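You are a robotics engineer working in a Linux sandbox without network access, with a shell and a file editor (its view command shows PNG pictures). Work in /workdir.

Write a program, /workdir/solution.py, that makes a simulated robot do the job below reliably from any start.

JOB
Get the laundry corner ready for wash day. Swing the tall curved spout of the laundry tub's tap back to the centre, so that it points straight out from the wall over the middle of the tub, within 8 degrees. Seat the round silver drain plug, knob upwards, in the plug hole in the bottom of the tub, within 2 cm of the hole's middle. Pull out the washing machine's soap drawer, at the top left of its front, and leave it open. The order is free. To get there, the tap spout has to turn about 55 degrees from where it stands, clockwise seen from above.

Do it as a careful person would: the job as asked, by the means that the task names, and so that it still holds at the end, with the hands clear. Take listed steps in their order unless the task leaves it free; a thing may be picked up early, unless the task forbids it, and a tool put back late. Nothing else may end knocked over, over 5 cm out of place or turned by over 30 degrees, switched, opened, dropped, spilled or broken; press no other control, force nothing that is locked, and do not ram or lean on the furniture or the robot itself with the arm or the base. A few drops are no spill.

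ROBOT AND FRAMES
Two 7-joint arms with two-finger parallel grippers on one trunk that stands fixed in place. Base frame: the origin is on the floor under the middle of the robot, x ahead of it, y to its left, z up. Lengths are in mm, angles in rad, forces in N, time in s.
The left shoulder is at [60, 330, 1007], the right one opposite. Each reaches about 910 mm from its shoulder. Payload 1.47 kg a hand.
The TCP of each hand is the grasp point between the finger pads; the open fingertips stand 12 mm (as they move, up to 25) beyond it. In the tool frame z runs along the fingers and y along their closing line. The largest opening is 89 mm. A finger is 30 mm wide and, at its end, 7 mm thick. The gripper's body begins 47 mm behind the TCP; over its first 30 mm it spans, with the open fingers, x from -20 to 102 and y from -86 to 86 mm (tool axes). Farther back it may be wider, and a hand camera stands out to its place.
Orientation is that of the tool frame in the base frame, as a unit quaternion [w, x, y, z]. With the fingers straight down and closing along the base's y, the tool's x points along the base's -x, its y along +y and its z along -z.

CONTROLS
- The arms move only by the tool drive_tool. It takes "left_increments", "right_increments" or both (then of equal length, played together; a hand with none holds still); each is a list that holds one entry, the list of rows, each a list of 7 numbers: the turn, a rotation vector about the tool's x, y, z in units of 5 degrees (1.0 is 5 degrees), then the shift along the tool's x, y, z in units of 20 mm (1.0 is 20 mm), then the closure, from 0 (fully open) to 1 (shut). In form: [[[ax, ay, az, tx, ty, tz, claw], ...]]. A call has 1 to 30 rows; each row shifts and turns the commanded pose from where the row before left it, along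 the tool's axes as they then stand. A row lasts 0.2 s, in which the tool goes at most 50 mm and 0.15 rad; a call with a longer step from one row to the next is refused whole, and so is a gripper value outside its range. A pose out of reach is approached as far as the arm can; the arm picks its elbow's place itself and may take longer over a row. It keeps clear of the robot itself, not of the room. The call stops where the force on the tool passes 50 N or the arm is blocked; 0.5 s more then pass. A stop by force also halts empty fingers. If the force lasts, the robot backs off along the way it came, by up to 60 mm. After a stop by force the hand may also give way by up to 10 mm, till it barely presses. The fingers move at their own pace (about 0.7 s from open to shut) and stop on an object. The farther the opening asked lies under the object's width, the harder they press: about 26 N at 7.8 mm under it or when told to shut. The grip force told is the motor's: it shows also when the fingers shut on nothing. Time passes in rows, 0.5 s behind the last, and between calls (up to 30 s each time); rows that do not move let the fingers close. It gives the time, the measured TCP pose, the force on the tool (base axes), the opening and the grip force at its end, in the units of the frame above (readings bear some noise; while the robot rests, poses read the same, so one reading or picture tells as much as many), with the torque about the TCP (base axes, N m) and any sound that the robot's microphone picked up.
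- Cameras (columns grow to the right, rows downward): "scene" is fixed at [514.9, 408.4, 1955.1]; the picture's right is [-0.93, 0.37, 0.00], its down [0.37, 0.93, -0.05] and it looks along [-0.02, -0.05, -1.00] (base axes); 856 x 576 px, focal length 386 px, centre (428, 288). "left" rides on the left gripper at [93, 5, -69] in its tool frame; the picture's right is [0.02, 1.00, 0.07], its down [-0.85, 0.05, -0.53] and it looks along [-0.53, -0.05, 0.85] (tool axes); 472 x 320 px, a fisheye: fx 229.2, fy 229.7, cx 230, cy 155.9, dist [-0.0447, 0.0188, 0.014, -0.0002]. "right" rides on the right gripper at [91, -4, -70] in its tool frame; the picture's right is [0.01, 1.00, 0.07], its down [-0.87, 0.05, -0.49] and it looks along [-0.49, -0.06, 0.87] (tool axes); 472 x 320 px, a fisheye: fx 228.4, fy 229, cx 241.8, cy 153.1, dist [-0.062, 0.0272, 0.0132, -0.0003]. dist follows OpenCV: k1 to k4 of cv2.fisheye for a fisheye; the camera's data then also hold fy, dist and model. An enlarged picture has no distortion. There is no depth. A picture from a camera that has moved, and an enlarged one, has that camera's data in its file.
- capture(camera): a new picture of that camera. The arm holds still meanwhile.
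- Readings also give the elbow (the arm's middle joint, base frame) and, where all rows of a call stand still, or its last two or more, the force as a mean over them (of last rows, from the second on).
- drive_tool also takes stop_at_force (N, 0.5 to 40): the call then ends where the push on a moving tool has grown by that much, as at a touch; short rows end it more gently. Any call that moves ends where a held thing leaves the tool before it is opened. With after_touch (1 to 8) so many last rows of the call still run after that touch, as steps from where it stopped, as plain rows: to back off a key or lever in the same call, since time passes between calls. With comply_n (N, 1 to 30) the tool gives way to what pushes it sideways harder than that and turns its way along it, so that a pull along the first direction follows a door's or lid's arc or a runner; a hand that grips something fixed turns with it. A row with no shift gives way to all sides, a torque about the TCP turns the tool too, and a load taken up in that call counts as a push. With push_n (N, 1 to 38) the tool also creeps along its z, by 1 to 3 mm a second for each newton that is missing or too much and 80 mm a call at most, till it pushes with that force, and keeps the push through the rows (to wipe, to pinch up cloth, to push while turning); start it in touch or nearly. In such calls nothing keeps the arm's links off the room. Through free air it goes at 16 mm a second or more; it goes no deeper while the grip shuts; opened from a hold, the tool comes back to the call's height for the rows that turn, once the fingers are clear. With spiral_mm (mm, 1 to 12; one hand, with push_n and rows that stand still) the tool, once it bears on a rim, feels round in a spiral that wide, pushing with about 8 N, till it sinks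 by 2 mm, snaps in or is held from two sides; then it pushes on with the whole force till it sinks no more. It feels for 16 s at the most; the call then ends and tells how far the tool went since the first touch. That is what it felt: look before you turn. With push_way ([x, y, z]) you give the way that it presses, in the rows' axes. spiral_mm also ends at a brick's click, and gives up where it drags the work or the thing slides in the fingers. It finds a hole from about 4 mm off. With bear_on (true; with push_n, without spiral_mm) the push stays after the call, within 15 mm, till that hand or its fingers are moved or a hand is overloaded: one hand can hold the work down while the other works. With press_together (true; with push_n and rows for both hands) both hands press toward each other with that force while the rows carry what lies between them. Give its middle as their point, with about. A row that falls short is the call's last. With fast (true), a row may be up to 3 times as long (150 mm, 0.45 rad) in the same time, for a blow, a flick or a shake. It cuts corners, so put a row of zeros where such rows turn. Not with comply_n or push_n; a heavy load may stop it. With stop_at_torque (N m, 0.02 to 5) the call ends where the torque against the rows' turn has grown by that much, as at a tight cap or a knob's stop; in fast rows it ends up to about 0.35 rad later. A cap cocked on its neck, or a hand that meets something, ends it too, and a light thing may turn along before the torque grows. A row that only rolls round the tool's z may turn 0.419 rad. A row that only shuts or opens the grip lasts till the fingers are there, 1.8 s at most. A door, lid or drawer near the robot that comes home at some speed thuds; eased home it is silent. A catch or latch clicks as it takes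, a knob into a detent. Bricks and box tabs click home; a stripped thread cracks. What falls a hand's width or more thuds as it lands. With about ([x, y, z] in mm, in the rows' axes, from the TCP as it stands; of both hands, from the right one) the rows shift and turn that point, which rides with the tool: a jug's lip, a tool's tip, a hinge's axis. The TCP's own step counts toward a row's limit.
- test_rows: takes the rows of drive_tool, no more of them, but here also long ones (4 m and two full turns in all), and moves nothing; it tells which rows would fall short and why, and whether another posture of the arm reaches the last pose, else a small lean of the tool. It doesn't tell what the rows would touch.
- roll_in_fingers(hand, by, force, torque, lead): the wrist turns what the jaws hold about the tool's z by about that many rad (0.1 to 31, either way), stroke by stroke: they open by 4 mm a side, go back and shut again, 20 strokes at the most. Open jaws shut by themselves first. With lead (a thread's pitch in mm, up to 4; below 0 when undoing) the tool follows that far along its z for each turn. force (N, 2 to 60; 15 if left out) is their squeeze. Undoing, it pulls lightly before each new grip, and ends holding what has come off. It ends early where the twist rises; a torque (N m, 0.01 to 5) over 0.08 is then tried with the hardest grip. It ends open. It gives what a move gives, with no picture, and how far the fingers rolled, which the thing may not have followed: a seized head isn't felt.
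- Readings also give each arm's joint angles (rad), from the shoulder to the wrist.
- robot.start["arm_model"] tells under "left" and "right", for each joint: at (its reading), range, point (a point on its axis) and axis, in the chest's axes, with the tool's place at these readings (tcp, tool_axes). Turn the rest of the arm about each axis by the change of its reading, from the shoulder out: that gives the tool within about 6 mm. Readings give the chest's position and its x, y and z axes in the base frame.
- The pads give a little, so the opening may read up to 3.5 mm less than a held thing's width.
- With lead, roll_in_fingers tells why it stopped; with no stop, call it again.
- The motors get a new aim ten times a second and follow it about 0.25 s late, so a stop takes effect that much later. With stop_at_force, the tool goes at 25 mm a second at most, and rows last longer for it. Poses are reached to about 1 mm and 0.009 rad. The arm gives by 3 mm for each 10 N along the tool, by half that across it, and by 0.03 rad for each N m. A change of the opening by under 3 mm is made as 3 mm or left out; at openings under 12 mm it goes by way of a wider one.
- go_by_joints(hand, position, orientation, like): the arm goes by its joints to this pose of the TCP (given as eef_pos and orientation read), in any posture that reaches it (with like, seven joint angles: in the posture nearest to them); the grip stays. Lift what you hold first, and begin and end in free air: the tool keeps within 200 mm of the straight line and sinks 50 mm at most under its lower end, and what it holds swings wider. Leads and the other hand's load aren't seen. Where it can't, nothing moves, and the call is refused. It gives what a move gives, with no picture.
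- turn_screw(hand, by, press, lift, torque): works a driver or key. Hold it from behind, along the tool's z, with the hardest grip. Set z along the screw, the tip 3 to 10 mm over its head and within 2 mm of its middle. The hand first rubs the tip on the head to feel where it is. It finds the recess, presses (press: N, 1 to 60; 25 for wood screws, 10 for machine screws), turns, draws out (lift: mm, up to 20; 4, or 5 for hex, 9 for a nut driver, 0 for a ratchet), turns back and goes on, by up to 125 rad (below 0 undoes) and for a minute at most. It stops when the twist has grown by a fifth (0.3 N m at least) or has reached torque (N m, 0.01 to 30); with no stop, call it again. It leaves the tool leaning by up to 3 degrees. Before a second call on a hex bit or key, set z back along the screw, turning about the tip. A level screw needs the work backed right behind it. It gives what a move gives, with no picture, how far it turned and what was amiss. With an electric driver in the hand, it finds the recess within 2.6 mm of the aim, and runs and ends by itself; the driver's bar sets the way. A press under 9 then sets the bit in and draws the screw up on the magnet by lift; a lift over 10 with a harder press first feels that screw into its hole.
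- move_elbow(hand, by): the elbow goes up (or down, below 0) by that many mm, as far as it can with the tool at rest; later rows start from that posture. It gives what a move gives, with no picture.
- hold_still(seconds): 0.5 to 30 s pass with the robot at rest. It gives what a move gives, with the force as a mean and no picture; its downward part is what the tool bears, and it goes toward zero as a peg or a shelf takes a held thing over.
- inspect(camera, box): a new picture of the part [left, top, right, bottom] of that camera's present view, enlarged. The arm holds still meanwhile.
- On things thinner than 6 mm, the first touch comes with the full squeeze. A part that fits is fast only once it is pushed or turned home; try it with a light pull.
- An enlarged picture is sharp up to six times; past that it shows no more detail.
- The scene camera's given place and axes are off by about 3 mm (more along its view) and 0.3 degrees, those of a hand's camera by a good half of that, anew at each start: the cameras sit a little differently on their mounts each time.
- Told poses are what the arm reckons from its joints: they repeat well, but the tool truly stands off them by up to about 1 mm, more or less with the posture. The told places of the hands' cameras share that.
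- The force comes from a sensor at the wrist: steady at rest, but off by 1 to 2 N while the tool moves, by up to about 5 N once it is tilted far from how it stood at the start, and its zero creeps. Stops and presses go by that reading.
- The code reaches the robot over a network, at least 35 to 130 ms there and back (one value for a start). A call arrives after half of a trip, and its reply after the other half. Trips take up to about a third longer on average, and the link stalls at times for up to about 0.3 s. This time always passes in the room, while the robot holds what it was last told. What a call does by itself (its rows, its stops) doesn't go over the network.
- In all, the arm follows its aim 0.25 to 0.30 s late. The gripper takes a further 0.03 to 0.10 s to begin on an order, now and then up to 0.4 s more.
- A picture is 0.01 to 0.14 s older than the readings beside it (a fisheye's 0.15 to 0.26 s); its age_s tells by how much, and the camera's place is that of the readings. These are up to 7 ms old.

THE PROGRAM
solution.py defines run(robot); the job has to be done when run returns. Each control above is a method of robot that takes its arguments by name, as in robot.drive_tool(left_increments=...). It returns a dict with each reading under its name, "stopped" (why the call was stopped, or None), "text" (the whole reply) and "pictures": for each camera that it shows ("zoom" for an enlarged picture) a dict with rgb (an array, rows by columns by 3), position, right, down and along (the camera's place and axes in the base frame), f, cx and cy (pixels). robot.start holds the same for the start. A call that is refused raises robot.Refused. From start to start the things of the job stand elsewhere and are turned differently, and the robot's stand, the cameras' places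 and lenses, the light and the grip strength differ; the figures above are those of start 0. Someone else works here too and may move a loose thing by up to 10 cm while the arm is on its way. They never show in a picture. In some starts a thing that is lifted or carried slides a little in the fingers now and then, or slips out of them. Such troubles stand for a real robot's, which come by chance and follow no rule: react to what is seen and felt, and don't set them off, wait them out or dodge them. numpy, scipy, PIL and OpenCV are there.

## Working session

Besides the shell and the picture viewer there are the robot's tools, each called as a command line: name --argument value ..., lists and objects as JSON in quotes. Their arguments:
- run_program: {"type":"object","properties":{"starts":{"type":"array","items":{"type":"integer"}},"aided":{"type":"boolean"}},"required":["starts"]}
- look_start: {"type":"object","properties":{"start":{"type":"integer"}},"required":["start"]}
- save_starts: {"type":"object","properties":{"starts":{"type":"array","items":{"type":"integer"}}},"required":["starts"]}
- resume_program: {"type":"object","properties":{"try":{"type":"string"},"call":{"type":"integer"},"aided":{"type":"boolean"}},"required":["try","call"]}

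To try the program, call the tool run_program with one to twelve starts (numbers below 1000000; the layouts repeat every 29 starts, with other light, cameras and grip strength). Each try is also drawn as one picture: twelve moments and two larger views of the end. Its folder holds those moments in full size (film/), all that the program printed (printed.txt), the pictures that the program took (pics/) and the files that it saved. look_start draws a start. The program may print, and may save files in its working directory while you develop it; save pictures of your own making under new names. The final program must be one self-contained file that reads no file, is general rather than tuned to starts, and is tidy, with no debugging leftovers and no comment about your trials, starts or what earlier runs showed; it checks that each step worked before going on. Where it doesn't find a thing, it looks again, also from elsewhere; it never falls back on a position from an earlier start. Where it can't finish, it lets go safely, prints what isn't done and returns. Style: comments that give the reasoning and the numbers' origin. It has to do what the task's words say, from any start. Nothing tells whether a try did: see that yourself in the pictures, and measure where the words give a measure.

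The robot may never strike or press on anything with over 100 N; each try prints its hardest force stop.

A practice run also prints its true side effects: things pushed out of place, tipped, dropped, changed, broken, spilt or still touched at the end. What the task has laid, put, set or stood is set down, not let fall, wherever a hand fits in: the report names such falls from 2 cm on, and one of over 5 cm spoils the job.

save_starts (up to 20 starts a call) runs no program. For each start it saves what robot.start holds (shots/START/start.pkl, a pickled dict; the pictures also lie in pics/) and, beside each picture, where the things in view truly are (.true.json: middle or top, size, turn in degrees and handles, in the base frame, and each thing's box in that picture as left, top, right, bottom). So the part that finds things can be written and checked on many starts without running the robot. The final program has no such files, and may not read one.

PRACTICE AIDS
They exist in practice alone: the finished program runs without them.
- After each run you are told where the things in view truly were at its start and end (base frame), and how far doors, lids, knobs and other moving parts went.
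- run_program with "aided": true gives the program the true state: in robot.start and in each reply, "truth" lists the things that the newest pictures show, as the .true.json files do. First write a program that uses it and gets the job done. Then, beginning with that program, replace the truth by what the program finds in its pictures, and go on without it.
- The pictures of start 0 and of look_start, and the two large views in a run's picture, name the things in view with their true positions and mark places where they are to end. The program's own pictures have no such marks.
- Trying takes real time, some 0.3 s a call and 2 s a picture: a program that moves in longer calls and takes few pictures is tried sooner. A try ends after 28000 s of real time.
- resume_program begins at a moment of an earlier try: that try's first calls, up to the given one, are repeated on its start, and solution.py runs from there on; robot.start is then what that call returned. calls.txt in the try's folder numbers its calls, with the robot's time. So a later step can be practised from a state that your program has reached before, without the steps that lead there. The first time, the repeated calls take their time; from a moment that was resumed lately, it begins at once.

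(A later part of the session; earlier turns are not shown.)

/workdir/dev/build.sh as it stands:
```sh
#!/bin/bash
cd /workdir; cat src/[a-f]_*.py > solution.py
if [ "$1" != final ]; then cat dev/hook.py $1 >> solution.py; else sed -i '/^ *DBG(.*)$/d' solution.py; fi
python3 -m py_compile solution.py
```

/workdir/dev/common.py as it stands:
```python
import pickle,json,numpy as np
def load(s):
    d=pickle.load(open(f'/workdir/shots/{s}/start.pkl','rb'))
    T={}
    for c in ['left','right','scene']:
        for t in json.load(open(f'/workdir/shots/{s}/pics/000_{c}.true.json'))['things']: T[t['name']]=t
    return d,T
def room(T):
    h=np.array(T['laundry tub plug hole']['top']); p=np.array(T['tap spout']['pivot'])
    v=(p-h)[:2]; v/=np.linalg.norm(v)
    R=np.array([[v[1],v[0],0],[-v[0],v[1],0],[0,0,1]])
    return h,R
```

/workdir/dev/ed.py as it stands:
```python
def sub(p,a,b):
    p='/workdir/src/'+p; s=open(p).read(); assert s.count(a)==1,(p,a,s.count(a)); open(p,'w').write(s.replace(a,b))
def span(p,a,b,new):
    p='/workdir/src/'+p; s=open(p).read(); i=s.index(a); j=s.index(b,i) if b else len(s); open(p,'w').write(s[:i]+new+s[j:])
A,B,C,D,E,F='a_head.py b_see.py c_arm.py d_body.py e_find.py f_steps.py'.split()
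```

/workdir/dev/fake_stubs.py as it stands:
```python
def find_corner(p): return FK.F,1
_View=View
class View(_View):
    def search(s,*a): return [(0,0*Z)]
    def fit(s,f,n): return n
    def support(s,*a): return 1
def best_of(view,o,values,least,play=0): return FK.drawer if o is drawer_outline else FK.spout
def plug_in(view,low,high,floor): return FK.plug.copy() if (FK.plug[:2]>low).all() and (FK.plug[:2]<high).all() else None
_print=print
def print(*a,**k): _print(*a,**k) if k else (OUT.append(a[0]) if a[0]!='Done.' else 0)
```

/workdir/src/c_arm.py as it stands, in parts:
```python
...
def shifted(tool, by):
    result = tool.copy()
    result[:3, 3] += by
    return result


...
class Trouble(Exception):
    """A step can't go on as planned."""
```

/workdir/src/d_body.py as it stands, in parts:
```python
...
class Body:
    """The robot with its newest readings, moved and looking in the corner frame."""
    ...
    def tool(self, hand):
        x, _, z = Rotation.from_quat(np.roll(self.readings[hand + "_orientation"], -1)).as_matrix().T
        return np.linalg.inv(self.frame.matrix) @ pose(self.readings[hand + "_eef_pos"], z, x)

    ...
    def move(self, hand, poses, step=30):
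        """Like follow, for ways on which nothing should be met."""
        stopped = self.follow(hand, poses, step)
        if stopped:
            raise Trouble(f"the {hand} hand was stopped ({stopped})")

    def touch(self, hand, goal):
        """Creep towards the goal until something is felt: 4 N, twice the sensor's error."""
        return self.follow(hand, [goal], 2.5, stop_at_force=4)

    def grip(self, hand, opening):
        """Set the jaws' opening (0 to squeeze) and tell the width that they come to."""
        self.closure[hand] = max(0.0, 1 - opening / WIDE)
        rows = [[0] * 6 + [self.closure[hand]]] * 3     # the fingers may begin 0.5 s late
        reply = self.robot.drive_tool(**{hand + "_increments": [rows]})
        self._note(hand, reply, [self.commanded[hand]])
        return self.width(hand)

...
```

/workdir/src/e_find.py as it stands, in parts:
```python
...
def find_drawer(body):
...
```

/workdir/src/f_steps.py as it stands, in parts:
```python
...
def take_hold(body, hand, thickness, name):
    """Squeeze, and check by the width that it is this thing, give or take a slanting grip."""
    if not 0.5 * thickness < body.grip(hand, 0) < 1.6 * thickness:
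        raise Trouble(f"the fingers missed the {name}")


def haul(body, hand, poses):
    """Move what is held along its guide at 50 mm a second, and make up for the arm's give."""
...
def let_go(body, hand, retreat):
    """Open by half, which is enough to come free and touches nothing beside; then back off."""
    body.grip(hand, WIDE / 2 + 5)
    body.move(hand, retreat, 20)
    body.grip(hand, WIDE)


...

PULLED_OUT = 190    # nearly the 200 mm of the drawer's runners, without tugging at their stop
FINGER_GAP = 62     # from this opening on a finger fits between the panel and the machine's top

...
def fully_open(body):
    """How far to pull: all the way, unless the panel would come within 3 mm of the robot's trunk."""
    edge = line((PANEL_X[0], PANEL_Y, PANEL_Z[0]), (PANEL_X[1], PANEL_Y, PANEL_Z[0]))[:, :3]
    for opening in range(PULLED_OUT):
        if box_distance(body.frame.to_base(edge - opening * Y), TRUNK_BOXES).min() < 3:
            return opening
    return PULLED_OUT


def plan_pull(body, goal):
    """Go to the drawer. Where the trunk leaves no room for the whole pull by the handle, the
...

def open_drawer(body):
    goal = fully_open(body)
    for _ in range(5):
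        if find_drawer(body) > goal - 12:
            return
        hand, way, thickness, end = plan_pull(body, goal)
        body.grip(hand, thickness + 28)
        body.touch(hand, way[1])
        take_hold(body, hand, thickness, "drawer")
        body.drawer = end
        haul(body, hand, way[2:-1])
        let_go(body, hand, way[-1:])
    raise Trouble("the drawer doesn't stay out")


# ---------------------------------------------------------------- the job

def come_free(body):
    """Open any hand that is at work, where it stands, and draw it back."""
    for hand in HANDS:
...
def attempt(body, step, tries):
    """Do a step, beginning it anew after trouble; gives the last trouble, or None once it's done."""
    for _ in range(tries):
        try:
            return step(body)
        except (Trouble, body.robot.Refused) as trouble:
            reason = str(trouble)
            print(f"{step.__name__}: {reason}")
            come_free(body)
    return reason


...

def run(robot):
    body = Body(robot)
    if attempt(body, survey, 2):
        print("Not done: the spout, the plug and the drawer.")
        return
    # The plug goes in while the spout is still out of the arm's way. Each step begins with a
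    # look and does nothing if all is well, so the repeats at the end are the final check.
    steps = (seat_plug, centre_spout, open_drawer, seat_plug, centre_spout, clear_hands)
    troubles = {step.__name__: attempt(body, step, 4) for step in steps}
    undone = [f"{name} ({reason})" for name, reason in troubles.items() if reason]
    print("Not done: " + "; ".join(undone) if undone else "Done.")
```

```bash
cd /workdir && python3 - <<'EOF'
exec(open('dev/ed.py').read())
sub(F,"PULLED_OUT = 190    # nearly the 200 mm of the drawer's runners, without tugging at their stop\n","RUNNERS = 200       # how far the drawer can slide\n")
sub(F,"range(PULLED_OUT)","range(RUNNERS)")
sub(F,"return PULLED_OUT","return RUNNERS")
span(F,"def open_drawer(","# ---------------------------------------------------------------- the job",'''def open_drawer(body):
    goal = fully_open(body)
    for _ in range(5):
        if find_drawer(body) > goal - 20:   # half a metre from its origin the frame may be 10 off
            return
        hand, way, thickness, end = plan_pull(body, goal)
        body.grip(hand, thickness + 28)
        body.touch(hand, way[1])
        take_hold(body, hand, thickness, "drawer")
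        body.drawer = end
        haul(body, hand, way[2:-2])
        # The last piece goes by feel, and the drawer is eased off whatever stops it.
        if body.touch(hand, shifted(way[-2], -10 * Y) if end == goal else way[-2]):
            body.move(hand, [shifted(body.tool(hand), 4 * Y)])
        let_go(body, hand, [shifted(way[-1], (body.tool(hand) - way[-2])[1, 3] * Y)])
    raise Trouble("the drawer doesn't stay out")


''')
span(F,"def run(robot):",None,'''def run(robot):
    body = Body(robot)
    jobs = {seat_plug: "seating the plug", centre_spout: "centring the spout",
            open_drawer: "opening the drawer", clear_hands: "clearing the hands"}
    undone = dict.fromkeys(jobs, attempt(body, survey, 2))
    if not any(undone.values()):
        # The plug goes in while the spout is still out of the arm's way. Each step begins with
        # a look and does nothing if all is well, so the repeats at the end are the final check.
        for step in (seat_plug, centre_spout, open_drawer, seat_plug, centre_spout, clear_hands):
            undone[step] = attempt(body, step, 5)
    report = [f"Not done: {jobs[step]} ({reason})." for step, reason in undone.items() if reason]
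    print("\\n".join(report) or "Done.")
''')
sub(F,'''print(f"{step.__name__}: {reason}")''','''print(f"Setback: {reason}.")''')
EOF
export OMP_NUM_THREADS=1; (python3 dev/fake.py 0 > dev/f0.txt 2>&1 &  python3 dev/fake.py 1 > dev/f1.txt 2>&1; wait); cat dev/f0.txt dev/f1.txt | grep -E 'FAIL|:'; cat dev/f0.txt dev/f1.txt | sed -E 's/^([0-9]+) .*left 0 [^|]*\|/\1 /; s/right/r/g; s/left/l/g; s/, / /g; s/ledge //; s/200 //' | tr '\n' ';'; dev/build.sh
```

```text
0 r (15 0 -1) 54;2 r 87 (-75 0 -1) 11|r panel (0 0 -1) 35;4 r (15 0 -1) 38;6 r (15 0 -1) 38;8 r (0 0 -1) 40;10 r (15 0 -1) 37;12 r 87 (45 0 1) 15|r panel 150 (20 0 1) 27;14 r (0 0 1) 39;16 r 87 (-75 0 -1) 10|r panel (0 0 -1) 32;18 r (15 0 -1) 55;20 r (15 0 -1) 55;22 r (15 0 -1) 55;24 r (15 0 -1) 38;26 r (0 0 1) 57;28 r (30 0 1) 28;32 r (30 0 1) 28;37 r 87 (60 0 1) 22|r panel (0 0 1) 35;41 r 87 (60 0 1) 22|r panel (0 0 1) 41;51 r (30 0 1) 48;73 r (0 0 1) 57;76 r 87 (-75 0 -1) 11|r panel (0 0 -1) 35;104 r (30 0 1) 28;1 r (15 0 -1) 56;3 l (0 0 -1) 61;5 r 87 (60 0 1) 19|r panel (0 0 -1) 28;7 r (15 0 -1) 37;9 r (15 0 1) 35;11 r (0 0 -1) 59;13 r (15 0 -1) 55;15 r (15 0 -1) 36;17 r (30 0 1) 47;19 r (30 0 1) 49;21 r (15 0 -1) 55;23 r (30 0 1) 28;25 r (30 0 1) 48;27 r (15 0 -1) 37;31 r (15 0 -1) 54;34 r (15 0 1) 53;38 r (15 0 -1) 38;47 r (15 0 -1) 36;52 r (15 0 1) 54;74 r (30 0 1) 28;83 r (15 0 -1) 55;112 r (15 0 -1) 56;
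```

run_program --starts '[12,138,130,5,147]'

```text
start 12: the program ran to its end; ended at 174 s after 93 calls; force stops 0; side effects: none; picture: runs/020_start12/film.png
truly, at the start (base frame, mm): tap spout middle [305.0, 1072.0, 1138.0], turned to 55.0 degrees (shut 0.0, open 60.0); plug middle [668.0, 278.0, 871.0], turned -46.0 degrees; laundry tub plug hole top [112.0, 935.0, 558.0], turned -39.0 degrees; washing machine soap drawer middle [399.0, 456.0, 777.0], slid to 0.0 (shut 0.0, open 200.0)
truly, at the end (base frame, mm): tap spout middle [234.0, 1086.0, 1138.0], turned to -0.2 degrees (shut 0.0, open 60.0); plug middle [109.0, 938.0, 571.0], turned -35.0 degrees; laundry tub plug hole top [112.0, 935.0, 558.0], turned -39.0 degrees; washing machine soap drawer middle [299.0, 332.0, 777.0], slid to 159.2 (shut 0.0, open 200.0)
truly, parts that move: tap spout turns from 0 (shut) to 60 (open) degrees: 55 at the start, -0.2 to 55.1 on the way, -0.2 at the end; washing machine soap drawer slides from 0 (shut) to 200 (open) mm: 0 at the start, 0 to 162.1 on the way, 159.2 at the end; cold tap turns from 0 (shut) to 85 (open) degrees: 0 at the start, 0 to 0 on the way, 0 at the end; hot tap turns from 0 (shut) to 85 (open) degrees: 0 at the start, 0 to 0 on the way, 0 at the end; washing machine program dial turns from 0 (shut) to 315 (open) degrees: 0 at the start, 0 to 0 on the way, 0 at the end; washer water valve turns from 0 (shut) to 90 (open) degrees: 0 at the start, 0 to 0 on the way, 0 at the end; washing machine door turns from 0 (shut) to 130 (open) degrees: 0 at the start, 0 to 0 on the way, 0 at the end; washing machine power button slides from 0 (shut) to 2 (open) mm: -0 at the start, -0 to -0 on the way, -0 at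 the end
Done.

start 138: the program ran to its end; ended at 128 s after 65 calls; force stops 0; side effects: none; picture: runs/020_start138/film.png
truly, at the start (base frame, mm): tap spout middle [709.0, 735.0, 1136.0], turned to 55.0 degrees (shut 0.0, open 60.0); plug middle [709.0, 103.0, 869.0], turned 155.0 degrees; laundry tub plug hole top [495.0, 635.0, 556.0], turned -49.0 degrees; washing machine soap drawer middle [691.0, 112.0, 775.0], slid to 0.0 (shut 0.0, open 200.0); fuse box cover middle [-180.0, 470.0, 1412.0], turned to -0.0 degrees (shut 0.0, open 100.0)
truly, at the end (base frame, mm): tap spout middle [643.0, 761.0, 1136.0], turned to 0.9 degrees (shut 0.0, open 60.0); plug middle [493.0, 635.0, 569.0], turned 170.0 degrees; laundry tub plug hole top [495.0, 635.0, 556.0], turned -49.0 degrees; washing machine soap drawer middle [545.0, -13.0, 775.0], slid to 192.4 (shut 0.0, open 200.0); fuse box cover middle [-180.0, 470.0, 1412.0], turned to -0.0 degrees (shut 0.0, open 100.0)
truly, parts that move: tap spout turns from 0 (shut) to 60 (open) degrees: 55 at the start, 0.9 to 55 on the way, 0.9 at the end; washing machine soap drawer slides from 0 (shut) to 200 (open) mm: 0 at the start, 0 to 198.7 on the way, 192.4 at the end; fuse box cover turns from 0 (shut) to 100 (open) degrees: -0 at the start, -0 to -0 on the way, -0 at the end; hot tap turns from 0 (shut) to 85 (open) degrees: 0 at the start, 0 to 0 on the way, 0 at the end; cold tap turns from 0 (shut) to 85 (open) degrees: 0 at the start, 0 to 0 on the way, 0 at the end; washing machine program dial turns from 0 (shut) to 315 (open) degrees: 0 at the start, 0 to 0 on the way, 0 at the end; washing machine door turns from 0 (shut) to 130 (open) degrees: 0 at the start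, 0 to 0 on the way, 0 at the end; washing machine power button slides from 0 (shut) to 2 (open) mm: -0 at the start, -0 to -0 on the way, -0 at the end
Done.

start 130: the program ran to its end; ended at 126 s after 70 calls; force stops 0; side effects: none; picture: runs/020_start130/film.png
truly, at the start (base frame, mm): tap spout middle [585.0, 837.0, 1138.0], turned to 55.0 degrees (shut 0.0, open 60.0); plug middle [798.0, 216.0, 872.0], turned -127.0 degrees; laundry tub plug hole top [387.0, 708.0, 558.0], turned -41.0 degrees; washing machine soap drawer middle [635.0, 195.0, 778.0], slid to 31.0 (shut 0.0, open 200.0)
truly, at the end (base frame, mm): tap spout middle [516.0, 854.0, 1138.0], turned to 0.6 degrees (shut 0.0, open 60.0); plug middle [391.0, 711.0, 572.0], turned -145.0 degrees; laundry tub plug hole top [387.0, 708.0, 558.0], turned -41.0 degrees; washing machine soap drawer middle [526.0, 71.0, 778.0], slid to 195.8 (shut 0.0, open 200.0)
truly, parts that move: tap spout turns from 0 (shut) to 60 (open) degrees: 55 at the start, 0.6 to 55.7 on the way, 0.6 at the end; washing machine soap drawer slides from 0 (shut) to 200 (open) mm: 31 at the start, 31 to 199.9 on the way, 195.8 at the end; cold tap turns from 0 (shut) to 85 (open) degrees: 0 at the start, 0 to 0 on the way, 0 at the end; hot tap turns from 0 (shut) to 85 (open) degrees: 0 at the start, 0 to 0 on the way, 0 at the end; washing machine program dial turns from 0 (shut) to 315 (open) degrees: 0 at the start, 0 to 0 on the way, 0 at the end; washing machine power button slides from 0 (shut) to 2 (open) mm: -0 at the start, -0 to -0 on the way, -0 at the end; washing machine door turns from 0 (shut) to 130 (open) degrees: 0 at the start, 0 to 0 on the way, 0 at the end
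Done.

start 5: the program ran to its end; ended at 173 s after 94 calls; force stops 0; side effects: none; picture: runs/020_start5/film.png
truly, at the start (base frame, mm): tap spout middle [961.0, 163.0, 1138.0], turned to 55.0 degrees (shut 0.0, open 60.0); plug middle [520.0, -293.0, 871.0], turned 88.0 degrees; laundry tub plug hole top [733.0, 223.0, 558.0], turned -89.0 degrees; washing machine soap drawer middle [522.0, -305.0, 777.0], slid to 27.5 (shut 0.0, open 200.0)
truly, at the end (base frame, mm): tap spout middle [927.0, 225.0, 1138.0], turned to 0.8 degrees (shut 0.0, open 60.0); plug middle [736.0, 222.0, 571.0], turned 86.0 degrees; laundry tub plug hole top [733.0, 223.0, 558.0], turned -89.0 degrees; washing machine soap drawer middle [353.0, -308.0, 777.0], slid to 196.5 (shut 0.0, open 200.0)
truly, parts that move: tap spout turns from 0 (shut) to 60 (open) degrees: 55 at the start, 0.8 to 55.2 on the way, 0.8 at the end; washing machine soap drawer slides from 0 (shut) to 200 (open) mm: 27.5 at the start, 27.5 to 200 on the way, 196.5 at the end; hot tap turns from 0 (shut) to 85 (open) degrees: 0 at the start, 0 to 0 on the way, 0 at the end; cold tap turns from 0 (shut) to 85 (open) degrees: 0 at the start, 0 to 0 on the way, 0 at the end; washing machine program dial turns from 0 (shut) to 315 (open) degrees: 0 at the start, 0 to 0 on the way, 0 at the end; washing machine power button slides from 0 (shut) to 2 (open) mm: -0 at the start, -0 to -0 on the way, -0 at the end; washing machine door turns from 0 (shut) to 130 (open) degrees: 0 at the start, 0 to 0 on the way, 0 at the end
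Done.

start 147: the program ran to its end; ended at 135 s after 69 calls; force stops 0; side effects: none; picture: runs/020_start147/film.png
truly, at the start (base frame, mm): tap spout middle [607.0, 852.0, 1125.0], turned to 55.0 degrees (shut 0.0, open 60.0); plug middle [759.0, 289.0, 858.0], turned 131.0 degrees; laundry tub plug hole top [404.0, 732.0, 545.0], turned -44.0 degrees; washing machine soap drawer middle [633.0, 212.0, 764.0], slid to 26.5 (shut 0.0, open 200.0)
truly, at the end (base frame, mm): tap spout middle [537.0, 873.0, 1125.0], turned to -0.3 degrees (shut 0.0, open 60.0); plug middle [404.0, 733.0, 558.0], turned 110.0 degrees; laundry tub plug hole top [404.0, 732.0, 545.0], turned -44.0 degrees; washing machine soap drawer middle [518.0, 91.0, 764.0], slid to 194.0 (shut 0.0, open 200.0)
truly, parts that move: tap spout turns from 0 (shut) to 60 (open) degrees: 55 at the start, -0.3 to 55.1 on the way, -0.3 at the end; washing machine soap drawer slides from 0 (shut) to 200 (open) mm: 26.5 at the start, 26.5 to 199.1 on the way, 194 at the end; cold tap turns from 0 (shut) to 85 (open) degrees: 0 at the start, 0 to 0 on the way, 0 at the end; hot tap turns from 0 (shut) to 85 (open) degrees: 0 at the start, 0 to 0 on the way, 0 at the end; washing machine program dial turns from 0 (shut) to 315 (open) degrees: 0 at the start, 0 to 0 on the way, 0 at the end; washing machine power button slides from 0 (shut) to 2 (open) mm: -0 at the start, -0 to -0 on the way, -0 at the end; washing machine door turns from 0 (shut) to 130 (open) degrees: 0 at the start, 0 to 0 on the way, 0 at the end
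Done.
```

```bash
cd /workdir && python3 dev/sm.py '020*' && cat dev/build.sh && cat src/a_head.py src/b_see.py
```

```text
020_start5 (6.6, '#60') Cleft [16 22 4 45] 22|Cleft [20 22 -0 45] 23|f-7.8|s-3.6|S (-60, 15, 1) 36|Dright ledge 87 (60, 0, 1) 20|Dright panel 200 (0, 0, 1) 22
020_start12 (6.0, '#64') Cleft [ -6 0 10 115] 21|f-4.8|s4.2|S (0, 0, 1) 50|  #35 go_by_joints REFUSED it found no way there; nothing moved|LIKE2.0|LIKE1.3|Dright ledge 87 (45, 0, 1) 15|Dright panel 151 (20, 0, 1) 26
020_start130 (9.3, '#54') Cleft [ 73 22 -23 45] 2|f-7.3|s-3.3|S (10, 0, 1) 53|Dright ledge 200 (15, 0, -1) 55
020_start138 (20.7, '#52') Cleft [-10 7 14 45] 37|f-11.5|s-7.5|S (-80, 15, 1) 41|Dright ledge 200 (15, 0, 1) 37
020_start147 (15.0, '#54') Cleft [ 40 22 -27 45] 20|f-10.|s-5.9|S (10, 0, 1) 47|Dright ledge 200 (15, 0, -1) 54
#!/bin/bash
cd /workdir; cat src/[a-f]_*.py > solution.py
if [ "$1" != final ]; then cat dev/hook.py $1 >> solution.py; else sed -i '/^ *DBG(.*)$/d' solution.py; fi
python3 -m py_compile solution.py
"""Get the laundry corner ready: centre the tap's spout, seat the plug, pull out the soap drawer.

The tub and the washing machine are found by fitting their outlines to the pictures. That gives
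the "corner frame": origin in the middle of the plug hole, x along the wall towards the machine,
y into the wall, z up. Spout, plug and drawer are each looked for just before they are handled,
and looked at again afterwards. The arms don't avoid the room by themselves, so every move is
first tried on a model of the arm and the furniture. Lengths are in mm.
"""
import itertools

import cv2
import numpy as np
from scipy.ndimage import map_coordinates
from scipy.optimize import least_squares
from scipy.spatial.distance import cdist
from scipy.spatial.transform import Rotation

X, Y, Z = np.eye(3)
HANDS = ("left", "right")
WIDE = 89                           # the jaws' largest opening

# Shapes of the things in the corner frame, triangulated from pictures of them.
RIM_Z, RIM_WIDTH = 320, 9
TUB_HALF, TUB_FRONT, TUB_BACK = 278, -275, 208
WALL_Y, SIDE_WALL_X = 325, -425
DRAIN_RINGS = (20.4, 30.7, 45.0)    # the black gap's two edges, and the chrome ring's outside
TOP_Z = 300                         # the machine's top
TOP_LEFT, TOP_RIGHT, TOP_FRONT, TOP_BACK = 407, 1003, -272, 277
PIVOT = np.array([0.0, 272, 0])     # the spout's upright axis
SPOUT_REACH, SPOUT_BEND_Z, SPOUT_MOUTH_Z, TUBE_R = 190, 565, 520, 11
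PANEL_X, PANEL_Z = (416, 624), (172, 270)     # the drawer's front panel
PANEL_Y, PANEL_THICK = -274, 21               # its face, when shut
LEDGE_X, LEDGE_Z, LEDGE_DEPTH = (461, 579), (193, 217), 24    # its handle, a level ledge
PLUG_R, PLUG_RIM_Z, KNOB_Z, KNOB_WIDTH = 34, 4, 23, 19.5


# ---------------------------------------------------------------- geometry

def unit(v):
    return v / (np.linalg.norm(v, axis=-1, keepdims=True) + 1e-12)


def turn(axis, degrees):
    return Rotation.from_rotvec(np.radians(degrees) * axis).as_matrix()


def bearing(v):
    return np.degrees(np.arctan2(v[1], v[0]))


class Frame:
    """An upright frame, given in the robot's base frame."""

    def __init__(self, x, y, z, yaw):
        self.numbers = np.array([x, y, z, yaw], float)
        self.origin, self.axes = self.numbers[:3], turn(Z, yaw)
        self.matrix = np.r_[np.c_[self.axes, self.origin], [[0, 0, 0, 1]]]

    def to_base(self, points):
        return points @ self.axes.T + self.origin

    def from_base(self, points):
        return (points - self.origin) @ self.axes


# ---------------------------------------------------------------- outlines
# An outline is an array with a row for each point: its place (3), the edge's direction (3) and
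# the direction in which the picture gets lighter across the edge (3; zero where either may be).

def line(a, b, light=0 * X, step=10):
    a, b = np.array(a, float), np.array(b, float)
    points = np.linspace(a, b, max(2, int(np.linalg.norm(b - a) / step)))
    return np.hstack([points, np.tile(np.r_[unit(b - a), light], (len(points), 1))])


def ring(radius, z=0, light_outside=0, count=48):
    angles = np.linspace(0, 2 * np.pi, count, endpoint=False)
    out = np.c_[np.cos(angles), np.sin(angles), 0 * angles]
    return np.hstack([radius * out + z * Z, np.cross(Z, out), light_outside * out])


def moved(outline, shift, axes=np.eye(3)):
    result = (outline.reshape(-1, 3) @ axes.T).reshape(-1, 9)
    result[:, :3] += shift
    return result


def furniture_outline():
    """The machine's top and the tub's rim, both lighter than what lies beside them."""
    left, right, front, back = TOP_LEFT, TOP_RIGHT, TOP_FRONT, TOP_BACK
    edges = [line((left, front, TOP_Z), (left, back, TOP_Z), X),
             line((right, front, TOP_Z), (right, back, TOP_Z), -X),
             line((left, front, TOP_Z), (right, front, TOP_Z), Y),
             line((left, back, TOP_Z), (right, back, TOP_Z), -Y)]
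    for inset, sign in ((0, 1), (RIM_WIDTH, -1)):
        x, y, corner = TUB_HALF - inset, TUB_FRONT + inset, 35    # the corners are rounded
        edges += [line((-x, y + corner, RIM_Z), (-x, TUB_BACK - corner, RIM_Z), sign * X),
                  line((x, y + corner, RIM_Z), (x, TUB_BACK - corner, RIM_Z), -sign * X),
                  line((corner - x, y, RIM_Z), (x - corner, y, RIM_Z), sign * Y)]
    return np.vstack(edges)


def spout_axis(angle):
    """Points along the middle of the spout; at angle 0 it points straight out from the wall."""
    r = SPOUT_REACH / 2
    bend = np.linspace(0, np.pi, 25)
    out = np.r_[np.zeros(8), r - r * np.cos(bend), np.full(4, 2 * r)]
    up = np.r_[np.linspace(420, SPOUT_BEND_Z, 9)[:-1], SPOUT_BEND_Z + r * np.sin(bend),
               np.linspace(SPOUT_BEND_Z, SPOUT_MOUTH_Z, 5)[1:]]
    return PIVOT + np.outer(out, turn(Z, angle) @ -Y) + np.outer(up, Z)


def spout_outline(angle, eye):
    """Both sides of the spout's tube as they are seen from the eye."""
    middle = spout_axis(angle)
    along = unit(np.gradient(middle, axis=0))
    side = unit(np.cross(along, middle - eye))
    return np.vstack([np.hstack([middle + s * side, along, 0 * side]) for s in (TUBE_R, -TUBE_R)])


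def drawer_outline(opening):
    """The edges of the drawer's panel and handle that show from in front and above."""
    (left, right), (bottom, top), (under, over) = PANEL_X, PANEL_Z, LEDGE_Z
    face = PANEL_Y - opening
    tip, back = face - LEDGE_DEPTH, face + PANEL_THICK - 2      # the back edge is rounded off
    edges = [line((left, back, top), (right, back, top), step=6)]
    edges += [line((x, face, bottom), (x, face, top), step=3) for x in PANEL_X]
    edges += [line((LEDGE_X[0], y, z), (LEDGE_X[1], y, z), step=4)
              for y, z in ((face, over), (tip, over), (tip, under))]
    edges += [line((x, tip, over), (x, y, z), step=2)
              for x in LEDGE_X for y, z in ((face, over), (tip, under))]
    return np.vstack(edges)


FURNITURE = furniture_outline()
DRAIN = np.vstack([ring(DRAIN_RINGS[0], 0, -1, 24), ring(DRAIN_RINGS[1], 0, 1, 24)])
DISC, KNOB = ring(PLUG_R, PLUG_RIM_Z), ring(KNOB_WIDTH / 2, KNOB_Z)


# ---------------------------------------------------------------- seeing

COLOURED = 0.22     # a saturation above that of tinted greys, and under that of shaded plastic


class View:
    """A picture, with its camera's place and axes expressed in a given frame."""

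    def __init__(self, picture, frame):
        self.picture, self.frame = picture, frame
        self.eye = frame.from_base(np.array(picture["position"], float))
        self.axes = np.array([picture[k] for k in ("right", "down", "along")]) @ frame.axes
        self.rgb = np.asarray(picture["rgb"], np.float32)
        # Slopes of the logarithm don't depend on how bright the light is.
        grey = cv2.GaussianBlur(np.log(self.rgb.mean(axis=2) + 15), (0, 0), 0.8)
        self.slopes = np.gradient(grey)[::-1]

    def pixels(self, points):
        p = self.picture
        x, y, z = np.moveaxis((points - self.eye) @ self.axes.T, -1, 0)
        if p.get("model") == "fisheye":
            r = np.hypot(x, y) + 1e-9
            a = np.arctan2(r, z)
            scale = a * (1 + sum(k * a ** (2 * i + 2) for i, k in enumerate(p["dist"]))) / r
        else:
            scale = 1 / np.maximum(z, 1)
        # The picture's centre is counted from a pixel's corner, an array index from its middle.
        return np.stack([p["cx"] + p["f"] * x * scale,
                         p["cy"] + p.get("fy", p["f"]) * y * scale], axis=-1) - 0.5

    def plan(self, low, high, z, step):
        """The level plane at height z as if seen from above, and the places of its pixels."""
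        x, y = np.meshgrid(np.arange(low[0], high[0], step), np.arange(low[1], high[1], step))
        places = np.dstack([x, y, np.full(x.shape, float(z))])
        shrink = step * self.picture["f"] / np.linalg.norm(places.mean(axis=(0, 1)) - self.eye)
        source = cv2.GaussianBlur(self.rgb, (0, 0), max(0.5, shrink / 2))
        return cv2.remap(source, self.pixels(places).astype(np.float32), None,
                         cv2.INTER_LINEAR, borderValue=(np.nan,) * 3), places

    def _trace(self, outline):
        """An outline's pixels, their normals (towards the light side) and which have such a side."""
        at = self.pixels(outline[:, :3])
        along = unit(self.pixels(outline[:, :3] + outline[:, 3:6]) - at)
        normal = along[:, ::-1] * [1, -1]
        light = ((self.pixels(outline[:, :3] + outline[:, 6:]) - at) * normal).sum(axis=1)
        return at, np.where(light[:, None] < 0, -normal, normal), outline[:, 6:].any(axis=1)

    def _slope(self, at):
        return np.stack([map_coordinates(s, [at[..., 1], at[..., 0]], order=1)
                         for s in self.slopes], axis=-1)

    def match(self, outline, play, faint=0.015):
        """How well edges follow the outline: 1 if all along, about 0 on clutter or on nothing.

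        The outline may shift by play mm across the view; the best shift is given as well.
        Slopes under faint, which is about the grain's, hardly count.
        """
        _, normal, sided = self._trace(outline)
        shifts = np.array(list(itertools.product(range(-play, play + 1), repeat=2))) @ self.axes[:2]
        slope = self._slope(self.pixels(outline[:, :3] + shifts[:, None]))
        across, whole = (slope * normal).sum(axis=2), (slope ** 2).sum(axis=2)
        agree = (2 * across ** 2 - whole) / (whole + faint ** 2)
        support = np.where(sided & (across < 0), -abs(agree), agree).mean(axis=1)
        return support.max(), shifts[support.argmax()]

    def support(self, outline, play=0, **more):
        return self.match(outline, play, **more)[0]

    def fit(self, outline_of, numbers, reaches=(6, 3, 2)):
        """Change the numbers until outline_of(numbers) lies on the edges within reach (pixels)."""
        numbers = first = np.array(numbers, float)
        for reach in reaches:
            at, normal, sided = self._trace(outline_of(numbers))
            offsets = np.linspace(-reach, reach, 41)
            probes = at[:, None] + offsets[:, None] * normal[:, None]
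            across = (self._slope(probes) * normal[:, None]).sum(axis=2)
            across = np.where(sided[:, None], across, abs(across))
            best = across.argmax(axis=1)
            seen = (across.max(axis=1) > 0.008) & (best > 0) & (best < len(offsets) - 1)
            edge = probes[np.arange(len(best)), best]

            def misfit(n):
                # The faint pull towards the first guess holds what the edges leave open.
                off = ((self.pixels(outline_of(n)[:, :3]) - edge) * normal).sum(axis=1)
                return np.r_[off[seen], 0.02 * (n - first)]

            numbers = least_squares(misfit, numbers, loss="cauchy", f_scale=reach / 4).x
        return numbers

    def search(self, outlines, low, high, z, step, count):
        """Slide level outlines over a plane; gives the best matches as (outline's index, place)."""
        image, places = self.plan(low, high, z, step)
        gy, gx = np.nan_to_num(np.gradient(np.log(image.mean(axis=2) + 15)))
        # Doubling the slope's angle makes both senses of an edge count alike.
        field = (gx + 1j * gy) ** 2 / (gx ** 2 + gy ** 2 + 0.02 ** 2)
        field = np.dstack([field.real, field.imag]).astype(np.float32)
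        found = []
        for index, outline in enumerate(outlines):
            cells = np.round(outline[:, :2] / step).astype(int)
            half = abs(cells).max()
            across = -(outline[:, 3] + 1j * outline[:, 4]) ** 2 / len(outline)
            stamp = np.zeros((2 * half + 1, 2 * half + 1, 2), np.float32)
            np.add.at(stamp, (cells[:, 1] + half, cells[:, 0] + half),
                      np.c_[across.real, across.imag])
            padded = np.pad(field, ((half, half), (half, half), (0, 0)))
            match = cv2.matchTemplate(padded, stamp, cv2.TM_CCORR)
            peaks = match == cv2.dilate(match, np.ones((9, 9)))
            values, spots = match[peaks], places[peaks]
            found += [(values[i], index, spots[i]) for i in np.argsort(-values)[:count]]
        return [entry[1:] for entry in sorted(found, key=lambda entry: -entry[0])[:count]]


def coloured(image):
    """Which pixels aren't grey, once the colour cast (that of the median pixel) is taken out."""
    seen = image[np.isfinite(image[..., 0])] + 10       # the offset calms the grain in the dark
    even = (image + 10) / (np.median(unit(seen), axis=0) if len(seen) else 1)
    return 1 - even.min(axis=2) / even.max(axis=2) > COLOURED


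def fit_corner(picture, guess):
    """The corner frame as this picture shows it, and how well the picture supports it."""
    view = View(picture, Frame(0, 0, 0, 0))

    def outline_of(n):
        return moved(np.vstack([FURNITURE, DRAIN]), n[:3], turn(Z, n[3]))

    numbers = view.fit(outline_of, guess, (8, 5, 3, 2))
    return Frame(*numbers), view.support(outline_of(numbers))


def find_corner(picture):
    """Search all places within the arms' reach, and all headings, for the tub and the machine."""
    height = 850    # a washing machine's standard height; the fit then finds the true one
    yaws = np.arange(-180, 180, 2.0)
    middle = FURNITURE[:, :3].mean(axis=0) * [1, 1, 0] + TOP_Z * Z
    outlines = [moved(moved(FURNITURE, -middle), 0, turn(Z, yaw)) for yaw in yaws]
    view = View(picture, Frame(0, 0, 0, 0))
    fits = [fit_corner(picture, [*(place - turn(Z, yaws[i]) @ middle), yaws[i]])
            for i, place in view.search(outlines, (-700, -1400), (1500, 1400), height, 10, 6)]
    return max(fits, key=lambda fit: fit[1])


def best_of(view, outline_of, values, least, play=0):
    """The value whose outline the picture supports best, or None if that is less than least."""
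    support = np.array([view.support(outline_of(value), play) for value in values])
    DBG("best", values[support.argmax()], support.max(), support[abs(values - values[support.argmax()]) > 6].max())
    return values[support.argmax()] if support.max() >= least else None


def plug_in(view, low, high, floor):
    """Where the plug stands, knob upwards, on this part of a level surface; None if nowhere."""
    image, places = view.plan(low, high, floor + PLUG_RIM_Z, 3)
    colour, found, best = coloured(image), None, 0
    for _, rough in view.search([DISC], low, high, floor + PLUG_RIM_Z, 1.5, 8):
        if colour[np.linalg.norm(places - rough, axis=2) < PLUG_R].mean() > 0.2:
            continue
        # Disc and knob together settle the place; the camera's distance may be 8 mm off.
        sight = unit(rough - view.eye)
        starts = [rough - PLUG_RIM_Z * Z + further * sight for further in range(-8, 9, 4)]
        matches = [(*view.match(moved(np.r_[DISC, KNOB], start), 9), start) for start in starts]
        support, shift, start = max(matches, key=lambda match: match[0])
        place = start + shift
        disc, knob = (view.support(moved(part, place), 1) for part in (DISC, KNOB))
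        # The drain is round and shiny too, but a plug hides the black ring where it covers it.
        covered = DRAIN[np.linalg.norm(DRAIN[:, :2] - place[:2], axis=1) < PLUG_R]
        bare = len(covered) > 12 and view.support(covered, 6, faint=0.08) > 0.7
        DBG("  plug?", place, disc, knob, len(covered) and view.support(covered, 6, faint=0.08)) if support > max(best, 0.3) else (0)
        # Chrome mirrors its surroundings, so either part alone may be faint.
        if support > best and min(disc, knob) > 0.28 and disc + knob > 0.87 and not bare:
            found, best = place + sight * (floor - place[2]) / sight[2], support
    return found
```

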